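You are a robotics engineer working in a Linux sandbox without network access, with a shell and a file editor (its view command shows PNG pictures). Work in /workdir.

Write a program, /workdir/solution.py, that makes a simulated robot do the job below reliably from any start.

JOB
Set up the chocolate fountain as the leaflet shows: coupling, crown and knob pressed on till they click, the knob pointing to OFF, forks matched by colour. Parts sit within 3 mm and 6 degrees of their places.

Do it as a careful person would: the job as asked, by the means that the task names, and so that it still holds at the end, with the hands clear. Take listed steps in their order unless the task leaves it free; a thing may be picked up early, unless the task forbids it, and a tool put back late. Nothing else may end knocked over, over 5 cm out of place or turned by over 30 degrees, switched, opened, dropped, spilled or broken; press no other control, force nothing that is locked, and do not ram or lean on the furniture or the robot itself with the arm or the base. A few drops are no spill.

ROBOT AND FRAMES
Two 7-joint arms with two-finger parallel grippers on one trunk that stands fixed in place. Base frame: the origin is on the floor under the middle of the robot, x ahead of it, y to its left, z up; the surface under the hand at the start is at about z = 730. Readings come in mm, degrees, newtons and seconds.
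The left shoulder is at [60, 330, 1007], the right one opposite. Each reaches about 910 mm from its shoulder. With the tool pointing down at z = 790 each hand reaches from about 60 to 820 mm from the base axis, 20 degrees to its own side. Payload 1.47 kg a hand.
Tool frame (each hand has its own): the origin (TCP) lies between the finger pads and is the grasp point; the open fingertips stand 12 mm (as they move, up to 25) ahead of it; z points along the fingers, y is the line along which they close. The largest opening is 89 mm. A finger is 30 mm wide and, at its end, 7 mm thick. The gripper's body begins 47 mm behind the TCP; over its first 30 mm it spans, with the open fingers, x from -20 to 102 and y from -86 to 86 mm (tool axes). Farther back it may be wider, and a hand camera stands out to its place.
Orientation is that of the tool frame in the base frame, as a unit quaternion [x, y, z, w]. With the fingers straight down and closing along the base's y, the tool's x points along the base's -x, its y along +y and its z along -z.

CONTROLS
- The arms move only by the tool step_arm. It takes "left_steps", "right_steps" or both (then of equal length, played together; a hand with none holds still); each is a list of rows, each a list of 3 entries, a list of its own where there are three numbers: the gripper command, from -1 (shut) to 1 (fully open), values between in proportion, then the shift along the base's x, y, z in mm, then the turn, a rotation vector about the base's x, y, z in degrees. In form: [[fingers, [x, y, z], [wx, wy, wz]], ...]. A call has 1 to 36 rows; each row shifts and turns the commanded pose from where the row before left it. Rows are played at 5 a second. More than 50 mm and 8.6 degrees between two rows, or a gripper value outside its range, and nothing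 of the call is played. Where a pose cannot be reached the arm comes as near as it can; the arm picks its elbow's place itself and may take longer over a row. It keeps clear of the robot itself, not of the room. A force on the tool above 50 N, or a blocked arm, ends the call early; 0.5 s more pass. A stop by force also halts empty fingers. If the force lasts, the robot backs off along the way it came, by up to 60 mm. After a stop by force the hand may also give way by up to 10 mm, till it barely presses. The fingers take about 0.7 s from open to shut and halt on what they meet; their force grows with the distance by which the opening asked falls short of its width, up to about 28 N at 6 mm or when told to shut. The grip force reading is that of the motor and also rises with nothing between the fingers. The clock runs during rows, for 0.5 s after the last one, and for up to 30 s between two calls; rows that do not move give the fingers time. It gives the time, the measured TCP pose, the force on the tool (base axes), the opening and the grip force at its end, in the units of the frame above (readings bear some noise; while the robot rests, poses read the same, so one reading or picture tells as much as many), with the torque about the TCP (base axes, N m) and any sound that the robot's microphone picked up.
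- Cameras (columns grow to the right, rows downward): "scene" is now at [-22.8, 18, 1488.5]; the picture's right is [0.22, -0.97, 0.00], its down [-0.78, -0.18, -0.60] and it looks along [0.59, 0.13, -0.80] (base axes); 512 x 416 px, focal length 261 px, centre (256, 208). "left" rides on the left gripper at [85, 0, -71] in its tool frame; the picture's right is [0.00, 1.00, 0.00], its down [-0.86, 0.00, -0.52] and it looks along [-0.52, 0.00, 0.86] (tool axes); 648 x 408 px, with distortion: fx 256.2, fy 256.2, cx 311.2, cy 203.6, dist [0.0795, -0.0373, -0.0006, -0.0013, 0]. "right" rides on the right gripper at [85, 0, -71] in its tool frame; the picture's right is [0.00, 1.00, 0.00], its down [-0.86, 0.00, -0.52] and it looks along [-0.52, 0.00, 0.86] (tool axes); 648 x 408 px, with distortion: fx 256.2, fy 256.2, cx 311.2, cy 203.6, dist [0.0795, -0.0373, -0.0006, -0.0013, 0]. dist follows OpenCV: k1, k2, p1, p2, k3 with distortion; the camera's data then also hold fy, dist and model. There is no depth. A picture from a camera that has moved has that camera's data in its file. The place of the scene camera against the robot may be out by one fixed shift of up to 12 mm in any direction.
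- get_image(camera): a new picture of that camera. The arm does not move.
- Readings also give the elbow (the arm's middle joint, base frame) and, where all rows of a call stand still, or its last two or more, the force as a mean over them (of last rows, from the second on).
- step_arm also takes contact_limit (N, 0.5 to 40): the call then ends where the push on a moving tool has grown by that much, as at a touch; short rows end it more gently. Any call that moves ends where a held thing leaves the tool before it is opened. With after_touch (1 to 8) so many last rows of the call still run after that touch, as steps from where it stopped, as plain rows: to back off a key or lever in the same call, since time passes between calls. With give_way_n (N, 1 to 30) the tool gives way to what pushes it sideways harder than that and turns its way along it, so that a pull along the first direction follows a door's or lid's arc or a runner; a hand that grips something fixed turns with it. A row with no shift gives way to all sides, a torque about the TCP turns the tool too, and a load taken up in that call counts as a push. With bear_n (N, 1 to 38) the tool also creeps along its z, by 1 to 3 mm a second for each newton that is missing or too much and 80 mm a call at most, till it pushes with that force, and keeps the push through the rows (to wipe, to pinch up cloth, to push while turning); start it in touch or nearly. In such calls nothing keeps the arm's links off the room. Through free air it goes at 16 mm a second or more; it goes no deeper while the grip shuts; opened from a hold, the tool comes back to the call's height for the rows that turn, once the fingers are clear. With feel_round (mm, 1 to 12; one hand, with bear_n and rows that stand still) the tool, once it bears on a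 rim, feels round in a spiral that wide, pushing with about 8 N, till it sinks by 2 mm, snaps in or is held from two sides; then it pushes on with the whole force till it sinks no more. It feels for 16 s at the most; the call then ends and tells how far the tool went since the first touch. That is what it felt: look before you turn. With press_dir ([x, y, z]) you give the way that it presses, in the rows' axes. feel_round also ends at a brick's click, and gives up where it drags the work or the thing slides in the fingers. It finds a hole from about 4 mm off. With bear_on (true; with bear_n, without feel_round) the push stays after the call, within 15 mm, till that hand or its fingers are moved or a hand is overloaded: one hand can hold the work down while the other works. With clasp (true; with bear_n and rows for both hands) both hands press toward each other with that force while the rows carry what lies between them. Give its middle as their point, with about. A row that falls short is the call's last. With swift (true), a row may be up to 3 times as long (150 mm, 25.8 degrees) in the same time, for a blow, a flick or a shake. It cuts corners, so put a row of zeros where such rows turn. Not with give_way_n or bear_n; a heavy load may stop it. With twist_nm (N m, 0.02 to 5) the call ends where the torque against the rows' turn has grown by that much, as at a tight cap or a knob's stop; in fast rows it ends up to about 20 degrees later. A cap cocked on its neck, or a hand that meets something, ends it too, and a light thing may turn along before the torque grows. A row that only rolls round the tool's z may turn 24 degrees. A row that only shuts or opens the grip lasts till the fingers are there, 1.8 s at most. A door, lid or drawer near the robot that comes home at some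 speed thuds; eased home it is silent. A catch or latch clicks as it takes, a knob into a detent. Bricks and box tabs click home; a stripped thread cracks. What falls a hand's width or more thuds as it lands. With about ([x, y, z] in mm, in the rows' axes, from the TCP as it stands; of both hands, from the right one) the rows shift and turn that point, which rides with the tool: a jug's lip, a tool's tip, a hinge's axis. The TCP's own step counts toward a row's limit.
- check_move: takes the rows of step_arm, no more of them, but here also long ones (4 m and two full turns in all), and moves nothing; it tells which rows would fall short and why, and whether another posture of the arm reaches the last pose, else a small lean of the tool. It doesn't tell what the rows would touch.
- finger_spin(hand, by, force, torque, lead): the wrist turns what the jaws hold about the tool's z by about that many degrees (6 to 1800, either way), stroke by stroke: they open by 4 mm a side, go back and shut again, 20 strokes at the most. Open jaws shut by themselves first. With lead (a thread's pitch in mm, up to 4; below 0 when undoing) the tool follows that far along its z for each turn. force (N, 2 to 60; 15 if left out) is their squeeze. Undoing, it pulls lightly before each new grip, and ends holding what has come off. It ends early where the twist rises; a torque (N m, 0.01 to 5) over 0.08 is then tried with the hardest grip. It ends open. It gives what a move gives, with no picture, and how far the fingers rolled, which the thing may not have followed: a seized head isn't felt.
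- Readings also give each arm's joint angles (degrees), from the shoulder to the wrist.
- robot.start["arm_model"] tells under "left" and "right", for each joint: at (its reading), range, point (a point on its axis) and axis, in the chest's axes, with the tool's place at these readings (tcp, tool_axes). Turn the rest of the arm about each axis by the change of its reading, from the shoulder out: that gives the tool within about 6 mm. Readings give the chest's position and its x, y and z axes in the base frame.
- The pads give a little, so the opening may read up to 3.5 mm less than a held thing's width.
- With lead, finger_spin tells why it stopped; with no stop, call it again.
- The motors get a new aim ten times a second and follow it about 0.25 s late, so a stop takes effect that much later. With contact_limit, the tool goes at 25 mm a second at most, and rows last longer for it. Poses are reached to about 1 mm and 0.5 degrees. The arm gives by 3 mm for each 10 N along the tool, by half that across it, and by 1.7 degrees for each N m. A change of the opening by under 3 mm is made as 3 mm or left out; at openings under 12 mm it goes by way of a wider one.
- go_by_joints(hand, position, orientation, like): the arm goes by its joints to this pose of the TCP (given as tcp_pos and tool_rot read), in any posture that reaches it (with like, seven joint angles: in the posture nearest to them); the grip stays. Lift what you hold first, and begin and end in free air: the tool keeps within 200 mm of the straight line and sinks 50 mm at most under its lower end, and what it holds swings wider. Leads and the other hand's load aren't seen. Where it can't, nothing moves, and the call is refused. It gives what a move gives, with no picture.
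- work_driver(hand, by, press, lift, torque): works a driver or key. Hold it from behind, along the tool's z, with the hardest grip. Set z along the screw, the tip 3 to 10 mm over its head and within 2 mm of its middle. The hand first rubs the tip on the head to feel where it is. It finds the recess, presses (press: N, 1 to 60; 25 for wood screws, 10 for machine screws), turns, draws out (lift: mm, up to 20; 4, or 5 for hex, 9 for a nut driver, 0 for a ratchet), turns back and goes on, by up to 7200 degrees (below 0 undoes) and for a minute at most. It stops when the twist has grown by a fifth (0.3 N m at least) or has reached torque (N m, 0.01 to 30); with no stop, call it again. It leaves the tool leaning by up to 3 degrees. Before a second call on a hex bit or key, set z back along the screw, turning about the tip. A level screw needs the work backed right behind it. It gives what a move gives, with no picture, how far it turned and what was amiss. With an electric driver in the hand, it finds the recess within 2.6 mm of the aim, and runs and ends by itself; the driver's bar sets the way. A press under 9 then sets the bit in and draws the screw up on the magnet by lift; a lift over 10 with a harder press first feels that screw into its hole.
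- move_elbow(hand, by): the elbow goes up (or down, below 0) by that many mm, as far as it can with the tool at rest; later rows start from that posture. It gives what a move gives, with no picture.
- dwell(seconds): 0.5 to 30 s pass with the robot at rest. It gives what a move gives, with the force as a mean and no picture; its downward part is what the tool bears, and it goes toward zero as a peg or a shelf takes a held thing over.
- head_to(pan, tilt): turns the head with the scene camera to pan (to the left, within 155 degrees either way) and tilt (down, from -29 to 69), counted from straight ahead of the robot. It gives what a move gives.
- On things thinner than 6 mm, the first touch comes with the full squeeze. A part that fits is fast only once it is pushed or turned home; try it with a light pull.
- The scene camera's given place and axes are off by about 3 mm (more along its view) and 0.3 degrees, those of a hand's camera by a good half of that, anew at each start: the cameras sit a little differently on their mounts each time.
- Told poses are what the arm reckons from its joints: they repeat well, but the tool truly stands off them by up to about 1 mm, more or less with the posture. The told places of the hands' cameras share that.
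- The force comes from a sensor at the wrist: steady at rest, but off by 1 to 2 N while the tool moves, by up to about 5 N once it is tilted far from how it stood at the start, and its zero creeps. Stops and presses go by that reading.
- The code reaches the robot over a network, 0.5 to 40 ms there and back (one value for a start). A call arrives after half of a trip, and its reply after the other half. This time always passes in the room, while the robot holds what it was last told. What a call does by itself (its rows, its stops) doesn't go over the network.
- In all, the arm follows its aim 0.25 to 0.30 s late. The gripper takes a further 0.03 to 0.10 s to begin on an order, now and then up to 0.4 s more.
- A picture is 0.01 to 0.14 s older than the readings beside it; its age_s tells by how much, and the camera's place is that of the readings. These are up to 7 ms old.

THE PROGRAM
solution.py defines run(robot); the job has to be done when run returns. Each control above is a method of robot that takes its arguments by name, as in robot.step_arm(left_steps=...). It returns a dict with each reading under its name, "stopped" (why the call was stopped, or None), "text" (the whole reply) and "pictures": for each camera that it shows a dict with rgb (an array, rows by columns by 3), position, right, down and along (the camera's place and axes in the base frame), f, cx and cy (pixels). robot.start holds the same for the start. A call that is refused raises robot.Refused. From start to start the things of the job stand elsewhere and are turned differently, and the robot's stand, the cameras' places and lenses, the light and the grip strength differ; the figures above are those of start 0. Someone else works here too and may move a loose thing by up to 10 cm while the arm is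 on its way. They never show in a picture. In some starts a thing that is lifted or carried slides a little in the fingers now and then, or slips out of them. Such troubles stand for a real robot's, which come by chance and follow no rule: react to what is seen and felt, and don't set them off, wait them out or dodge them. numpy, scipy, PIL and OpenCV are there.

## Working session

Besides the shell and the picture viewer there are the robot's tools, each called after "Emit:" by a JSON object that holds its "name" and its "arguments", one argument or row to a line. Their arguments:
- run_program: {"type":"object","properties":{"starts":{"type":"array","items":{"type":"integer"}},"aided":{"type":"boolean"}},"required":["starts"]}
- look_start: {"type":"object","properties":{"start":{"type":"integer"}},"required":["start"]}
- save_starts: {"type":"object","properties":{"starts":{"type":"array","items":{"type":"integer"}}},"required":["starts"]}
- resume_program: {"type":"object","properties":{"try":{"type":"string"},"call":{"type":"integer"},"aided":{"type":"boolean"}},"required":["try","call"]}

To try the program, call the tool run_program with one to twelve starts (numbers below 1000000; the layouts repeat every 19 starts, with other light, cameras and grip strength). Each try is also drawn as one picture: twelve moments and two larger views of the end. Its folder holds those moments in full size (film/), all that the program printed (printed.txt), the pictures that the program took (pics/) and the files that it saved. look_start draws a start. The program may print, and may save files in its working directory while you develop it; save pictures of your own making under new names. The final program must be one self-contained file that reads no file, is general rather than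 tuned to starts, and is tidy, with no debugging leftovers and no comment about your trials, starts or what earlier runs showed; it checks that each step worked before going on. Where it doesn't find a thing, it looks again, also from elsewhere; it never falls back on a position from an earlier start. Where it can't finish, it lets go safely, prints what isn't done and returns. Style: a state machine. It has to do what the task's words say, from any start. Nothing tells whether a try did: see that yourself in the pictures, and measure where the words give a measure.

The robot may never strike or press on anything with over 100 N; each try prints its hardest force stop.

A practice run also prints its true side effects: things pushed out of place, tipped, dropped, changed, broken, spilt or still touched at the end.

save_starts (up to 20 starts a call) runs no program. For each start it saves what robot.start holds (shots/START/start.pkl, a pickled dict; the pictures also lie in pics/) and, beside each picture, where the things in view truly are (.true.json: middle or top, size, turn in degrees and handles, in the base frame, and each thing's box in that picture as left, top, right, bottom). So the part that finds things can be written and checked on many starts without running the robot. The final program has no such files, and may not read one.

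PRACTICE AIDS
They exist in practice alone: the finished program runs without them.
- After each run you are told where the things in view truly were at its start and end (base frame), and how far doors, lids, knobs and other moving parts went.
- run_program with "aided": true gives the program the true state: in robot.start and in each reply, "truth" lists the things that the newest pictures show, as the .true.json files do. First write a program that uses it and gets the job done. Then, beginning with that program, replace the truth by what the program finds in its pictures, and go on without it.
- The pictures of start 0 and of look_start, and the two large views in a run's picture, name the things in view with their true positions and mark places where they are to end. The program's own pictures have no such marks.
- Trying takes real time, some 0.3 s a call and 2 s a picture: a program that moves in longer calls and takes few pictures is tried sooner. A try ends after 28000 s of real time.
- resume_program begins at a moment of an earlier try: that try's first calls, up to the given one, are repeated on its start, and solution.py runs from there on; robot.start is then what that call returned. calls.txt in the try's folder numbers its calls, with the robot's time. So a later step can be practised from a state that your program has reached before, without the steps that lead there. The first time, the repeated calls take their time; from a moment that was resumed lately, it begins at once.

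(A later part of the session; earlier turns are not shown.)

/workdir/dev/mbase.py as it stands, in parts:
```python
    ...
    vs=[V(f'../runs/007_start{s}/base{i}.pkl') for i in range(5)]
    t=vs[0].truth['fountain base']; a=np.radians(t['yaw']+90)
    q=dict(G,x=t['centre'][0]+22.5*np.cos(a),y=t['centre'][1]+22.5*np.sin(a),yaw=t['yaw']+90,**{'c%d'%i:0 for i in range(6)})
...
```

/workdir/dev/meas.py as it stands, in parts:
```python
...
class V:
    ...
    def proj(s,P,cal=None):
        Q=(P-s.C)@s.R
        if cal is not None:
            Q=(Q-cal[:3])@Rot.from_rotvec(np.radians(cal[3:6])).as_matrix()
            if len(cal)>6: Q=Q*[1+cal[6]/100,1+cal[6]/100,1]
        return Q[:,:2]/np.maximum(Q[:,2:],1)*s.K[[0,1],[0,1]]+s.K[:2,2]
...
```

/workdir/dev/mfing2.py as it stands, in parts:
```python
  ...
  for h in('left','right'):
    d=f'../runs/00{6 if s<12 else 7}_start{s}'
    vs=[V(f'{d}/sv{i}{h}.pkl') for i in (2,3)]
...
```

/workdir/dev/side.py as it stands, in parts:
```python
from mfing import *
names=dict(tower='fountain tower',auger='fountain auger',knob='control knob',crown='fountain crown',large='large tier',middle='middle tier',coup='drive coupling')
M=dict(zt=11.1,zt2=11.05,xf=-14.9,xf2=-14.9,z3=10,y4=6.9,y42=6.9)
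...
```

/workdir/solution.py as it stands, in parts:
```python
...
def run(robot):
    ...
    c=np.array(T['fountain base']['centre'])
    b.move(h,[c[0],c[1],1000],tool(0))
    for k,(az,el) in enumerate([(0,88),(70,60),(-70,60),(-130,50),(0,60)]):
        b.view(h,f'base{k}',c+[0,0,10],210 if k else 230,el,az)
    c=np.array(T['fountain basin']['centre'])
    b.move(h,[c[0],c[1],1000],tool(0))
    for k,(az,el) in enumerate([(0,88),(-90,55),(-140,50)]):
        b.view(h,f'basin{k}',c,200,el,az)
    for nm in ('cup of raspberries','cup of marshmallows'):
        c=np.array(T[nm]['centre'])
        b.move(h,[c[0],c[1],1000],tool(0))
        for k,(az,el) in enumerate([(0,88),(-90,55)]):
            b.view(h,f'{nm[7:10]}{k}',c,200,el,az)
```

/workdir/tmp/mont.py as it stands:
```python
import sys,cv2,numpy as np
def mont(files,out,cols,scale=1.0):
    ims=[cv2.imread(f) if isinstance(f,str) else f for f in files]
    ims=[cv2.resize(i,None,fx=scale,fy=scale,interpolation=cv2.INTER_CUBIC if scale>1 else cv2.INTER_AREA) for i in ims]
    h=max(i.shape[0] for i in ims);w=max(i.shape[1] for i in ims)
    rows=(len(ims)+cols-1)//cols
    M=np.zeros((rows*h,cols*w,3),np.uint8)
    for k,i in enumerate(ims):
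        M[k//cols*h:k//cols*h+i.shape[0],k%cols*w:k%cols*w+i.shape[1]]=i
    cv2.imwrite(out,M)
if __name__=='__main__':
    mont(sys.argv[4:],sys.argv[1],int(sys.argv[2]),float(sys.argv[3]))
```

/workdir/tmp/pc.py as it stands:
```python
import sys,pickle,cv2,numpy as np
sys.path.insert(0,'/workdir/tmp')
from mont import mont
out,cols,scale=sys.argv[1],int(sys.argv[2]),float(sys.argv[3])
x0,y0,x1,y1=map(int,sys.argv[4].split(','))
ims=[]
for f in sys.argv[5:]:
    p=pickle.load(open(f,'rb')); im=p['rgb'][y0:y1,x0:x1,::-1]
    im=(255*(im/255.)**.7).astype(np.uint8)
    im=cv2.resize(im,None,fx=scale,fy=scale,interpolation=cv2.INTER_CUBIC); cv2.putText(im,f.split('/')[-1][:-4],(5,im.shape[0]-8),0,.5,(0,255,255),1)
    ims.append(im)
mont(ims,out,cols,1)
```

View /workdir/tmp/a.png

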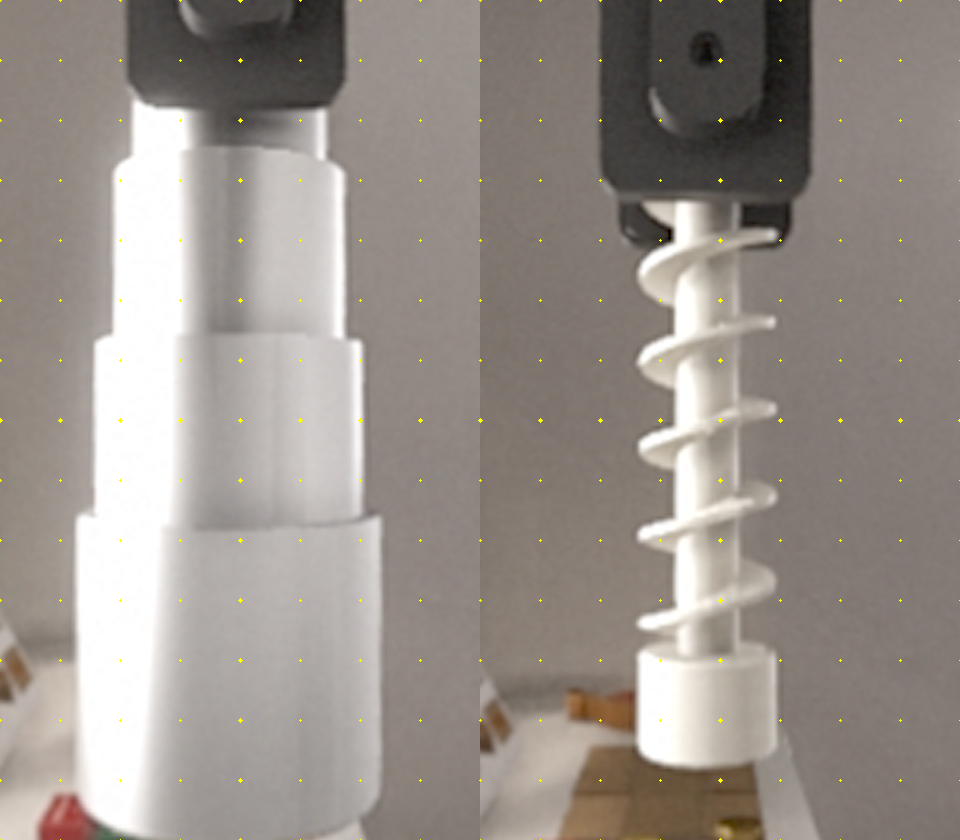

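View /workdir/tmp/b.png

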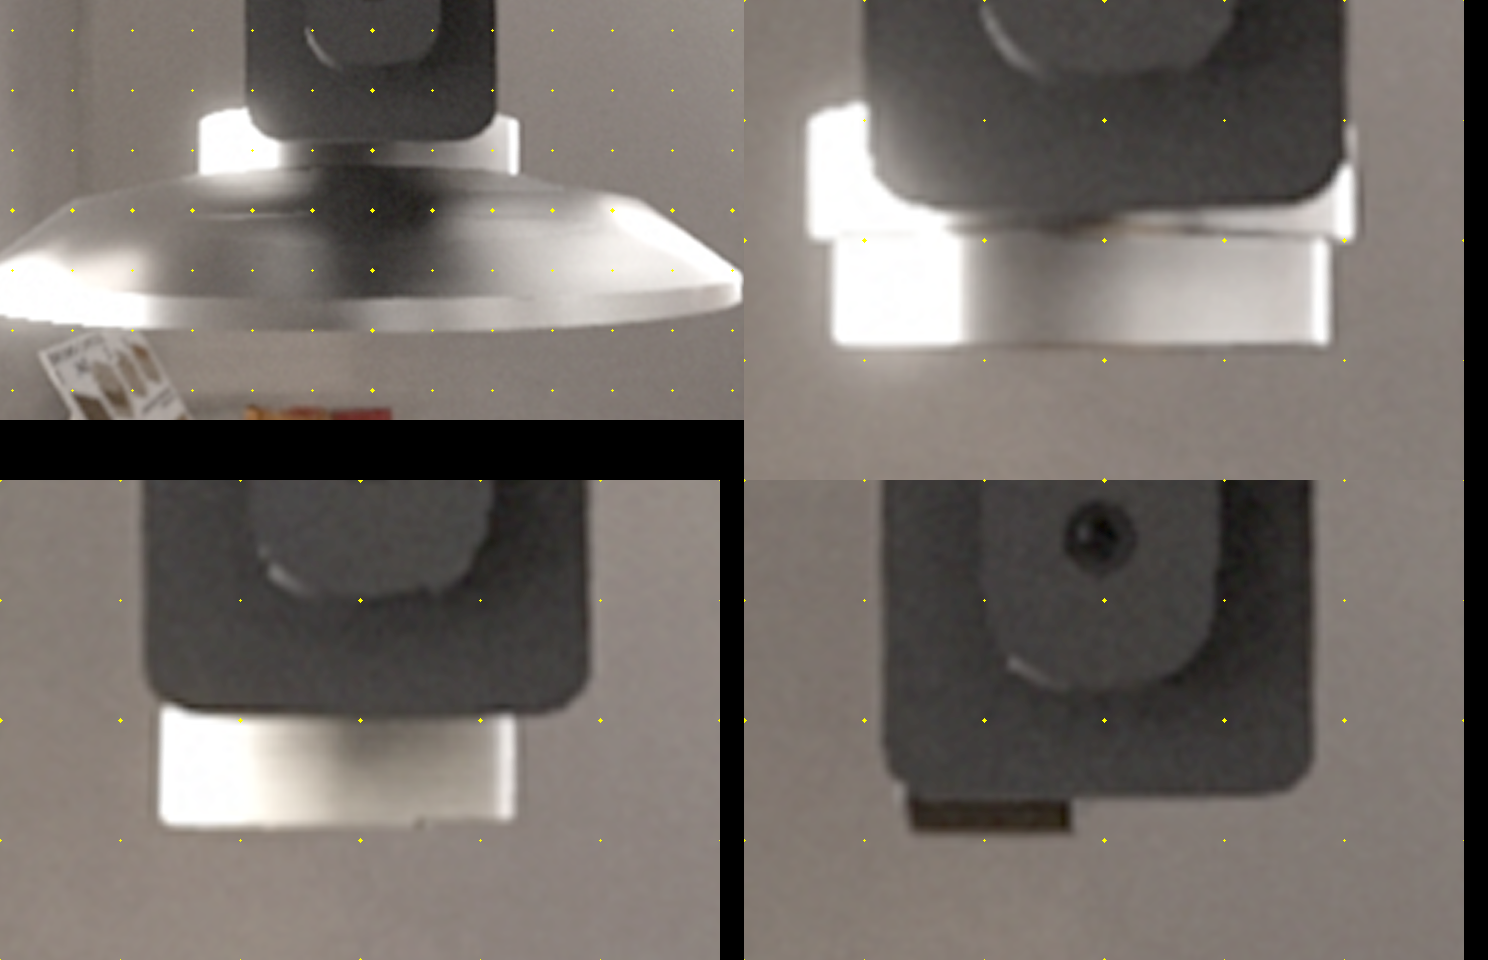

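```bash
cd /workdir/dev && cat > side2.py <<'EOF'
from side import *
def face(v,c,ax,half,sc,g=5):
    e=v.R[:,0]-ax*(v.R[:,0]@ax); e/=np.linalg.norm(e); f=np.cross(ax,e); f*=np.sign(f@v.R[:,1])
    Y,X=np.meshgrid(np.arange(-half,half,1/sc),np.arange(-half,half,1/sc),indexing='ij')
    uv=v.proj(c+X.reshape(-1,1)*e+Y.reshape(-1,1)*f).reshape(*X.shape,2).astype(np.float32)
    im=cv2.remap(v.rgb,uv[...,0],uv[...,1],cv2.INTER_CUBIC)[:,:,::-1]; im=np.ascontiguousarray((255*(im/255.)**.55).astype(np.uint8))
    for a in range(-200,201,g):
        for b in (0,): cv2.circle(im,(int((a+half)*sc),int((half-b)*sc)),1+(a%10==0),(0,255,255),-1)
    d=v.C-c;print(v.name,'dist',round(np.linalg.norm(d)),'elev',round(np.degrees(np.arcsin(d@ax/np.linalg.norm(d)))))
    return im
if __name__=='__main__':
  ims=[]
  for k,half in (('tower',30),('auger',15),('large',60),('middle',50),('crown',25),('knob',18)):
    v=V(f'../runs/005_start19/{k}_3.pkl'); t=v.truth[names[k]]; p,R=np.array(v.p['read']['right_tcp_pos']),Rot.from_quat(v.p['read']['right_tool_rot']).as_matrix()
    ims.append(face(v,np.array(t['centre'])+R[:,2]*t['size'][2]/2,R[:,2],half,240/half))
  for k in ('coup_1','coup_2'):
    v=V(f'../runs/005_start19/{k}.pkl'); t=v.truth[names['coup']];c=np.array(t['centre']); a=(v.C-c)/np.linalg.norm(v.C-c)
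    ims.append(face(v,c,a,20,12))
  mont(ims,'../tmp/a.png',4)
EOF
python3 side2.py; cd ..; python3 tmp/pc.py tmp/b.png 4 2 200,130,430,380 runs/005_start19/{tower,auger,knob,crown,large,middle,coup}_held.pkl runs/005_start19/coup_at.pkl
```

```text
../runs/005_start19/tower_3.pkl dist 150 elev 86
../runs/005_start19/auger_3.pkl dist 152 elev 87
../runs/005_start19/large_3.pkl dist 127 elev 88
../runs/005_start19/middle_3.pkl dist 127 elev 87
../runs/005_start19/crown_3.pkl dist 129 elev 88
../runs/005_start19/knob_3.pkl dist 130 elev 88
../runs/005_start19/coup_1.pkl dist 129 elev 90
../runs/005_start19/coup_2.pkl dist 132 elev 90
```

View /workdir/tmp/a.png

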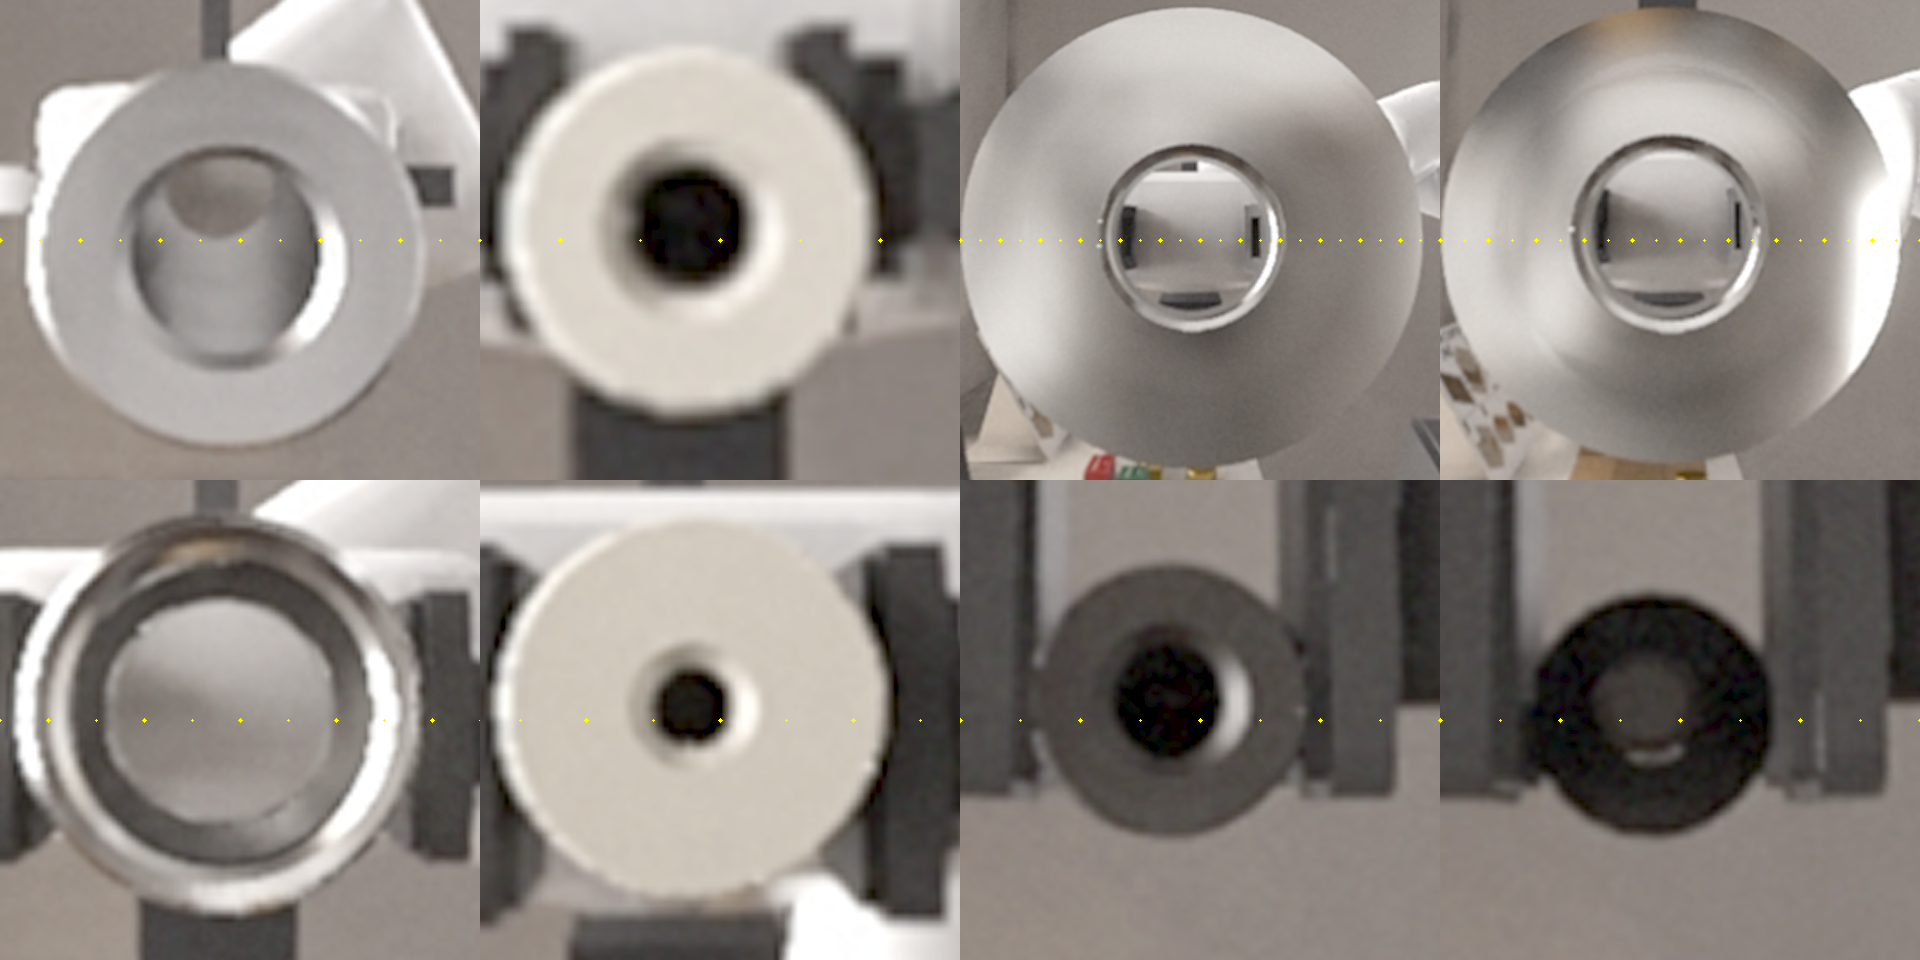

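View /workdir/tmp/b.png

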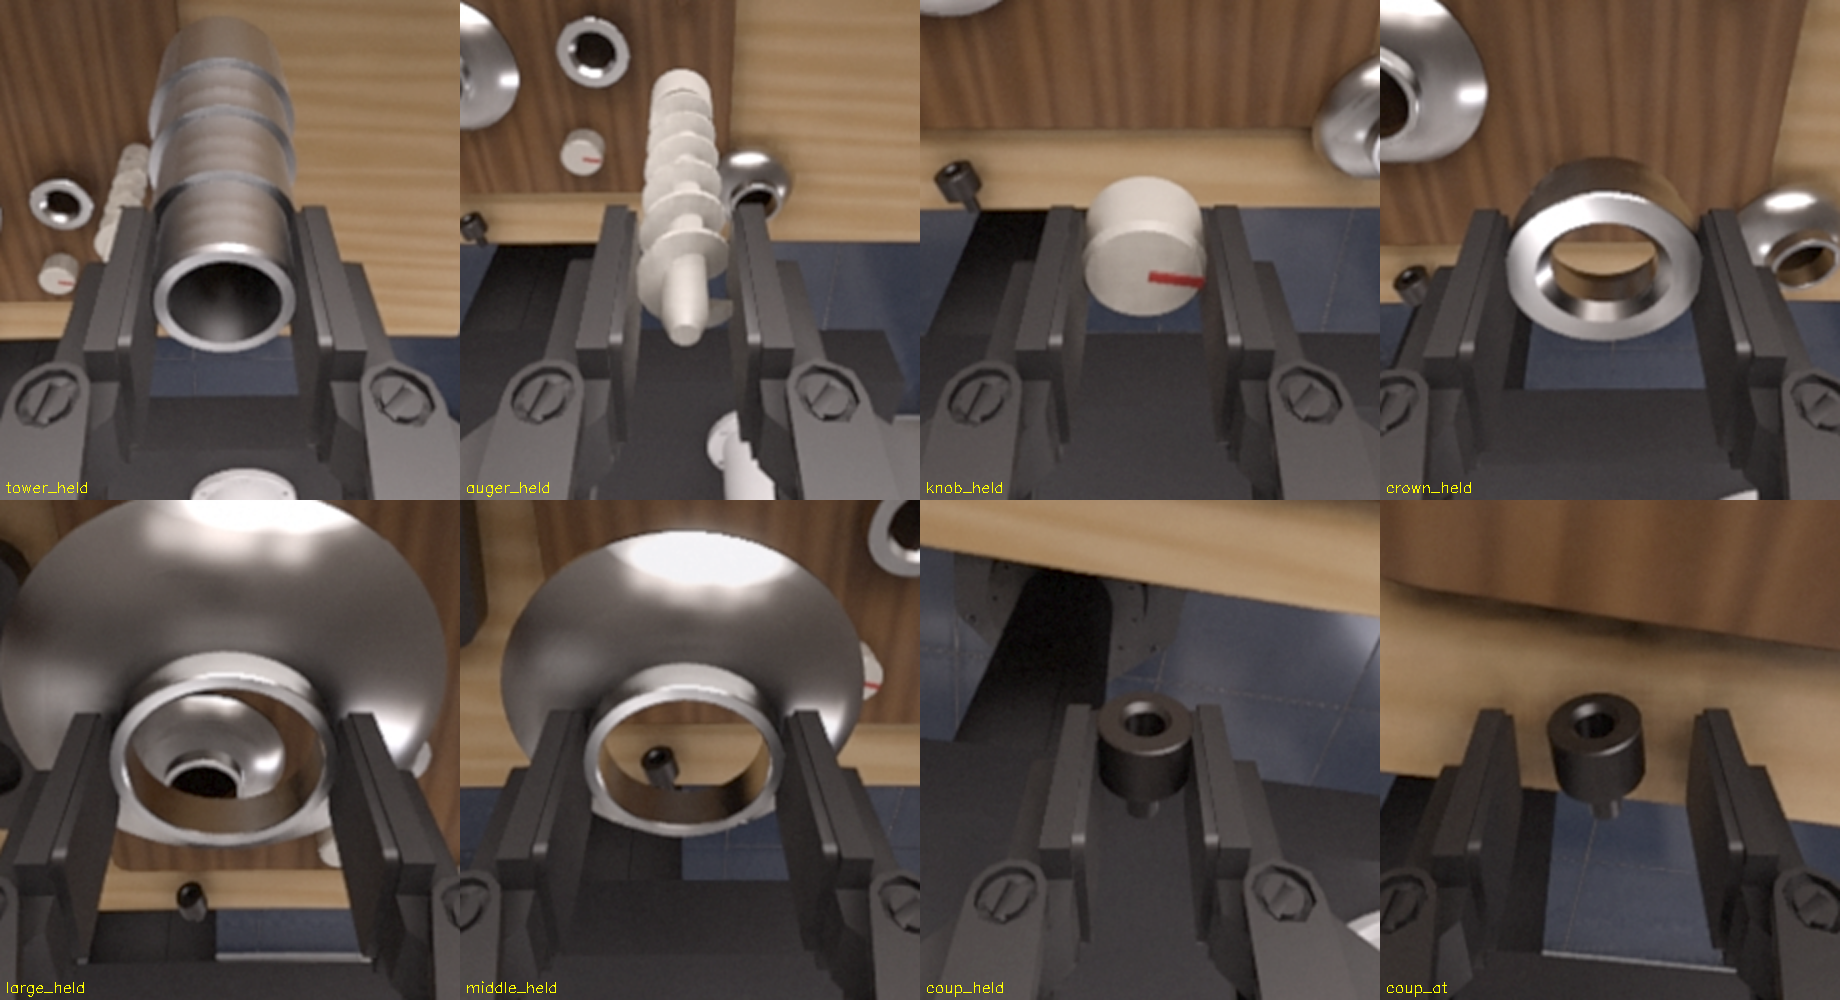

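```bash
cd /workdir/dev && cat > chroma.py <<'EOF'
from meas import *
np.set_printoptions(suppress=True,precision=2,linewidth=170)
for s in range(19):
    d=f'../runs/00{6 if s<12 else 7}_start{s}'
    out={}
    for n in ('sv2left','sv3right','sv3left','sv0right'):
        v=V(f'{d}/{n}.pkl'); T=v.truth
        def at(P,k):
            u=np.round(v.proj(np.array([P],float))[0]).astype(int)
            if 3<u[0]<644 and 3<u[1]<400 and v.free[u[1],u[0]] and k not in out:
                c=np.median(v.rgb[u[1]-1:u[1]+2,u[0]-1:u[0]+2].reshape(-1,3),0)+4.
                out[k]=(int(c.mean()),round(float(np.log(c[0]/c[2])),2),round(float(np.log(c[1]/np.sqrt(c[0]*c[2]))),2))
        if 'fountain base' in T:
            c=np.array(T['fountain base']['centre']); at(c+[125,0,-36],'wood'); at(c+[0,80,-16],'plate'); at(c+[45,0,24],'drum')
        if 'large tier' in T:
            c=np.array(T['large tier']['centre']); at(c+[0,-90,-13],'board'); at(c+[0,45,0],'tier')
        if 'control knob' in T: at(np.array(T['control knob']['centre'])+[0,0,9],'knob')
        if 'drive coupling' in T: at(np.array(T['drive coupling']['centre']),'coup')
        if 'cup of raspberries' in T: at(np.array(T['cup of raspberries']['centre'])+[0,0,15],'ras')
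    print(s,' '.join(f'{k}{out.get(k,"")}' for k in('wood','board','plate','drum','tier','knob','coup','ras')).replace(', ',','))
EOF
python3 chroma.py; python3 - <<'EOF'
import pickle,numpy as np
s=pickle.load(open('/workdir/shots/0/start.pkl','rb'))
print([k for k in s]); m=s['arm_model']; print(m['left']); print(m['right'])
EOF
```

```text
0 wood(128,0.54,0.06) board(81,0.78,0.01) plate(32,0.18,-0.03) drum(129,0.04,-0.04) tier(91,0.12,-0.03) knob(221,0.0,0.01) coup(26,0.19,-0.01) ras
1 wood(113,0.61,0.07) board(87,0.78,0.06) plate(34,0.06,-0.06) drum(131,-0.04,-0.01) tier(82,0.1,-0.01) knob(190,0.17,0.0) coup(31,0.42,-0.03) ras
2 wood(119,0.41,0.06) board(89,0.59,0.03) plate(29,0.0,-0.03) drum(138,-0.09,-0.01) tier(100,-0.03,-0.0) knob(107,-0.09,-0.02) coup(24,0.16,-0.04) ras(63,0.76,-0.59)
3 wood(34,0.76,0.08) board(61,0.82,0.05) plate(24,0.12,-0.02) drum tier(57,0.1,-0.02) knob(183,0.13,0.01) coup(29,0.28,0.01) ras(83,0.85,-0.63)
4 wood(120,0.53,0.06) board(80,0.76,0.01) plate(31,0.13,-0.03) drum(136,0.01,-0.04) tier(38,0.03,0.01) knob(107,0.1,-0.01) coup(24,0.17,0.0) ras
5 wood(52,0.75,0.05) board(60,0.74,-0.03) plate(25,0.0,-0.04) drum(76,-0.04,-0.02) tier(57,0.04,0.0) knob(200,0.07,-0.02) coup(38,0.13,-0.04) ras(23,0.86,-0.62)
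6 wood(70,0.47,0.07) board(61,0.61,0.01) plate(32,-0.12,-0.06) drum tier(93,-0.13,-0.03) knob(145,-0.03,-0.02) coup(128,-0.17,-0.04) ras(45,0.6,-0.6)
7 wood(139,0.46,0.04) board(97,0.69,0.02) plate(33,0.09,-0.04) drum(142,-0.02,-0.02) tier(114,0.08,-0.03) knob(182,0.19,-0.05) coup(27,0.18,-0.01) ras
8 wood(66,0.64,0.06) board(63,0.79,0.03) plate(22,0.09,-0.04) drum(96,-0.01,-0.03) tier(80,0.05,-0.02) knob(159,0.07,-0.03) coup(21,0.23,-0.02) ras(21,1.17,-0.95)
9 wood(76,0.73,0.1) board(72,0.81,0.07) plate(23,0.17,-0.08) drum(108,0.06,-0.02) tier(91,0.12,-0.0) knob(140,0.25,-0.05) coup(20,0.25,-0.02) ras(32,1.31,-0.98)
10 wood(120,0.72,0.1) board(66,0.86,0.04) plate(32,0.09,-0.05) drum(67,0.1,-0.04) tier(67,0.1,-0.02) knob(173,0.17,-0.03) coup(37,0.24,-0.03) ras
11 wood(95,0.85,0.09) board(60,1.06,0.03) plate(30,0.23,-0.01) drum(108,0.18,-0.01) tier(66,0.27,-0.01) knob(241,0.06,-0.01) coup(31,0.54,-0.04) ras(26,1.33,-0.74)
12 wood(113,0.52,0.06) board(82,0.7,0.02) plate(29,0.1,-0.05) drum(120,-0.02,-0.03) tier(88,0.03,-0.03) knob(144,0.03,-0.0) coup(15,0.13,0.0) ras(70,0.86,-0.67)
13 wood(141,0.51,0.07) board(101,0.69,0.02) plate(35,0.06,-0.09) drum tier(80,0.01,-0.02) knob(182,0.07,-0.01) coup(76,-0.05,-0.03) ras(85,0.82,-0.7)
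14 wood(22,0.83,0.04) board(32,0.83,-0.01) plate(14,0.07,-0.03) drum(61,-0.02,-0.04) tier(56,0.04,-0.04) knob(112,-0.05,-0.04) coup(21,-0.05,-0.07) ras
15 wood(39,0.77,0.08) board(46,0.88,0.09) plate(29,0.07,0.03) drum(76,0.03,-0.01) tier(84,0.06,0.01) knob(169,0.08,0.0) coup(46,0.04,-0.02) ras(35,1.08,-0.69)
16 wood(91,0.42,0.01) board(106,0.77,0.05) plate(34,0.0,-0.06) drum(133,-0.09,-0.03) tier(65,0.2,-0.07) knob(173,0.18,-0.04) coup(19,0.36,-0.06) ras
17 wood(83,0.61,0.06) board(56,0.86,0.03) plate(37,0.05,-0.05) drum(138,-0.01,-0.02) tier(69,0.03,-0.03) knob(114,-0.02,-0.03) coup(101,-0.02,-0.02) ras
18 wood(55,0.85,0.09) board(50,0.8,0.01) plate(108,-0.07,0.02) drum(164,-0.02,0.0) tier(46,0.04,0.02) knob(143,0.15,-0.02) coup(26,0.12,0.06) ras
['stopped', 'text', 'time', 'left_tcp_pos', 'left_tool_rot', 'left_wrist_force', 'left_ft_torque', 'left_opening', 'left_gripper_force', 'left_joint angles', 'left_elbow', 'right_tcp_pos', 'right_tool_rot', 'right_wrist_force', 'right_ft_torque', 'right_opening', 'right_gripper_force', 'right_joint angles', 'right_elbow', 'chest position', 'chest axes', 'head pan, tilt', 'pictures', 'arm_model']
{'at': [76.5, -30.51, -52.37, 126.37, -24.65, 74.78, -144.84], 'range': [[-175.0, 175.0], [-116.0, 118.0], [-175.0, 175.0], [-3.0, 181.0], [-175.0, 175.0], [-95.0, 178.0], [-175.0, 175.0]], 'point': [[60.0, 330.0, 0.0], [60.0, 330.0, 0.0], [25.3, 474.6, 252.4], [72.2, 457.5, 268.7], [376.1, 283.0, 247.2], [376.1, 283.0, 247.2], [438.4, 239.2, 150.3]], 'axis': [[0.0, 0.0, -1.0], [0.9724, 0.2334, 0.0], [0.1185, -0.4936, -0.8616], [0.4344, 0.806, -0.4021], [-0.7893, 0.5557, 0.2613], [0.5758, 0.8176, 0.0006], [-0.0014, 0.0003, 1.0]], 'slides': [False, False, False, False, False, False, False], 'tcp': [438.6, 239.1, 0.5], 'tool_axes': [[-1.0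, 0.0, -0.0014], [0.0, 1.0, -0.0003], [0.0014, -0.0003, -1.0]]}
{'at': [83.38, -17.85, -51.27, 120.64, -14.64, 71.31, -141.77], 'range': [[-175.0, 175.0], [-116.0, 118.0], [-175.0, 175.0], [-3.0, 181.0], [-175.0, 175.0], [-95.0, 178.0], [-175.0, 175.0]], 'point': [[60.0, -330.0, 0.0], [60.0, -330.0, 0.0], [49.6, -419.2, 278.9], [93.9, -392.9, 289.0], [379.7, -192.5, 250.4], [379.7, -192.5, 250.4], [439.4, -145.4, 153.4]], 'axis': [[0.0, 0.0, 1.0], [-0.9933, 0.1154, 0.0], [-0.0354, -0.3045, 0.9518], [-0.5357, 0.8098, 0.2392], [0.7439, 0.5867, -0.3201], [-0.6193, 0.7851, -0.0002], [0.0004, 0.0001, -1.0]], 'slides': [False, False, False, False, False, False, False], 'tcp': [439.5, -145.4, 3.6], 'tool_axes': [[-1.0, -0.0006, -0.0004], [-0.0006, 1.0, 0.0001], [0.0004, 0.0001, -1.0]]}
```

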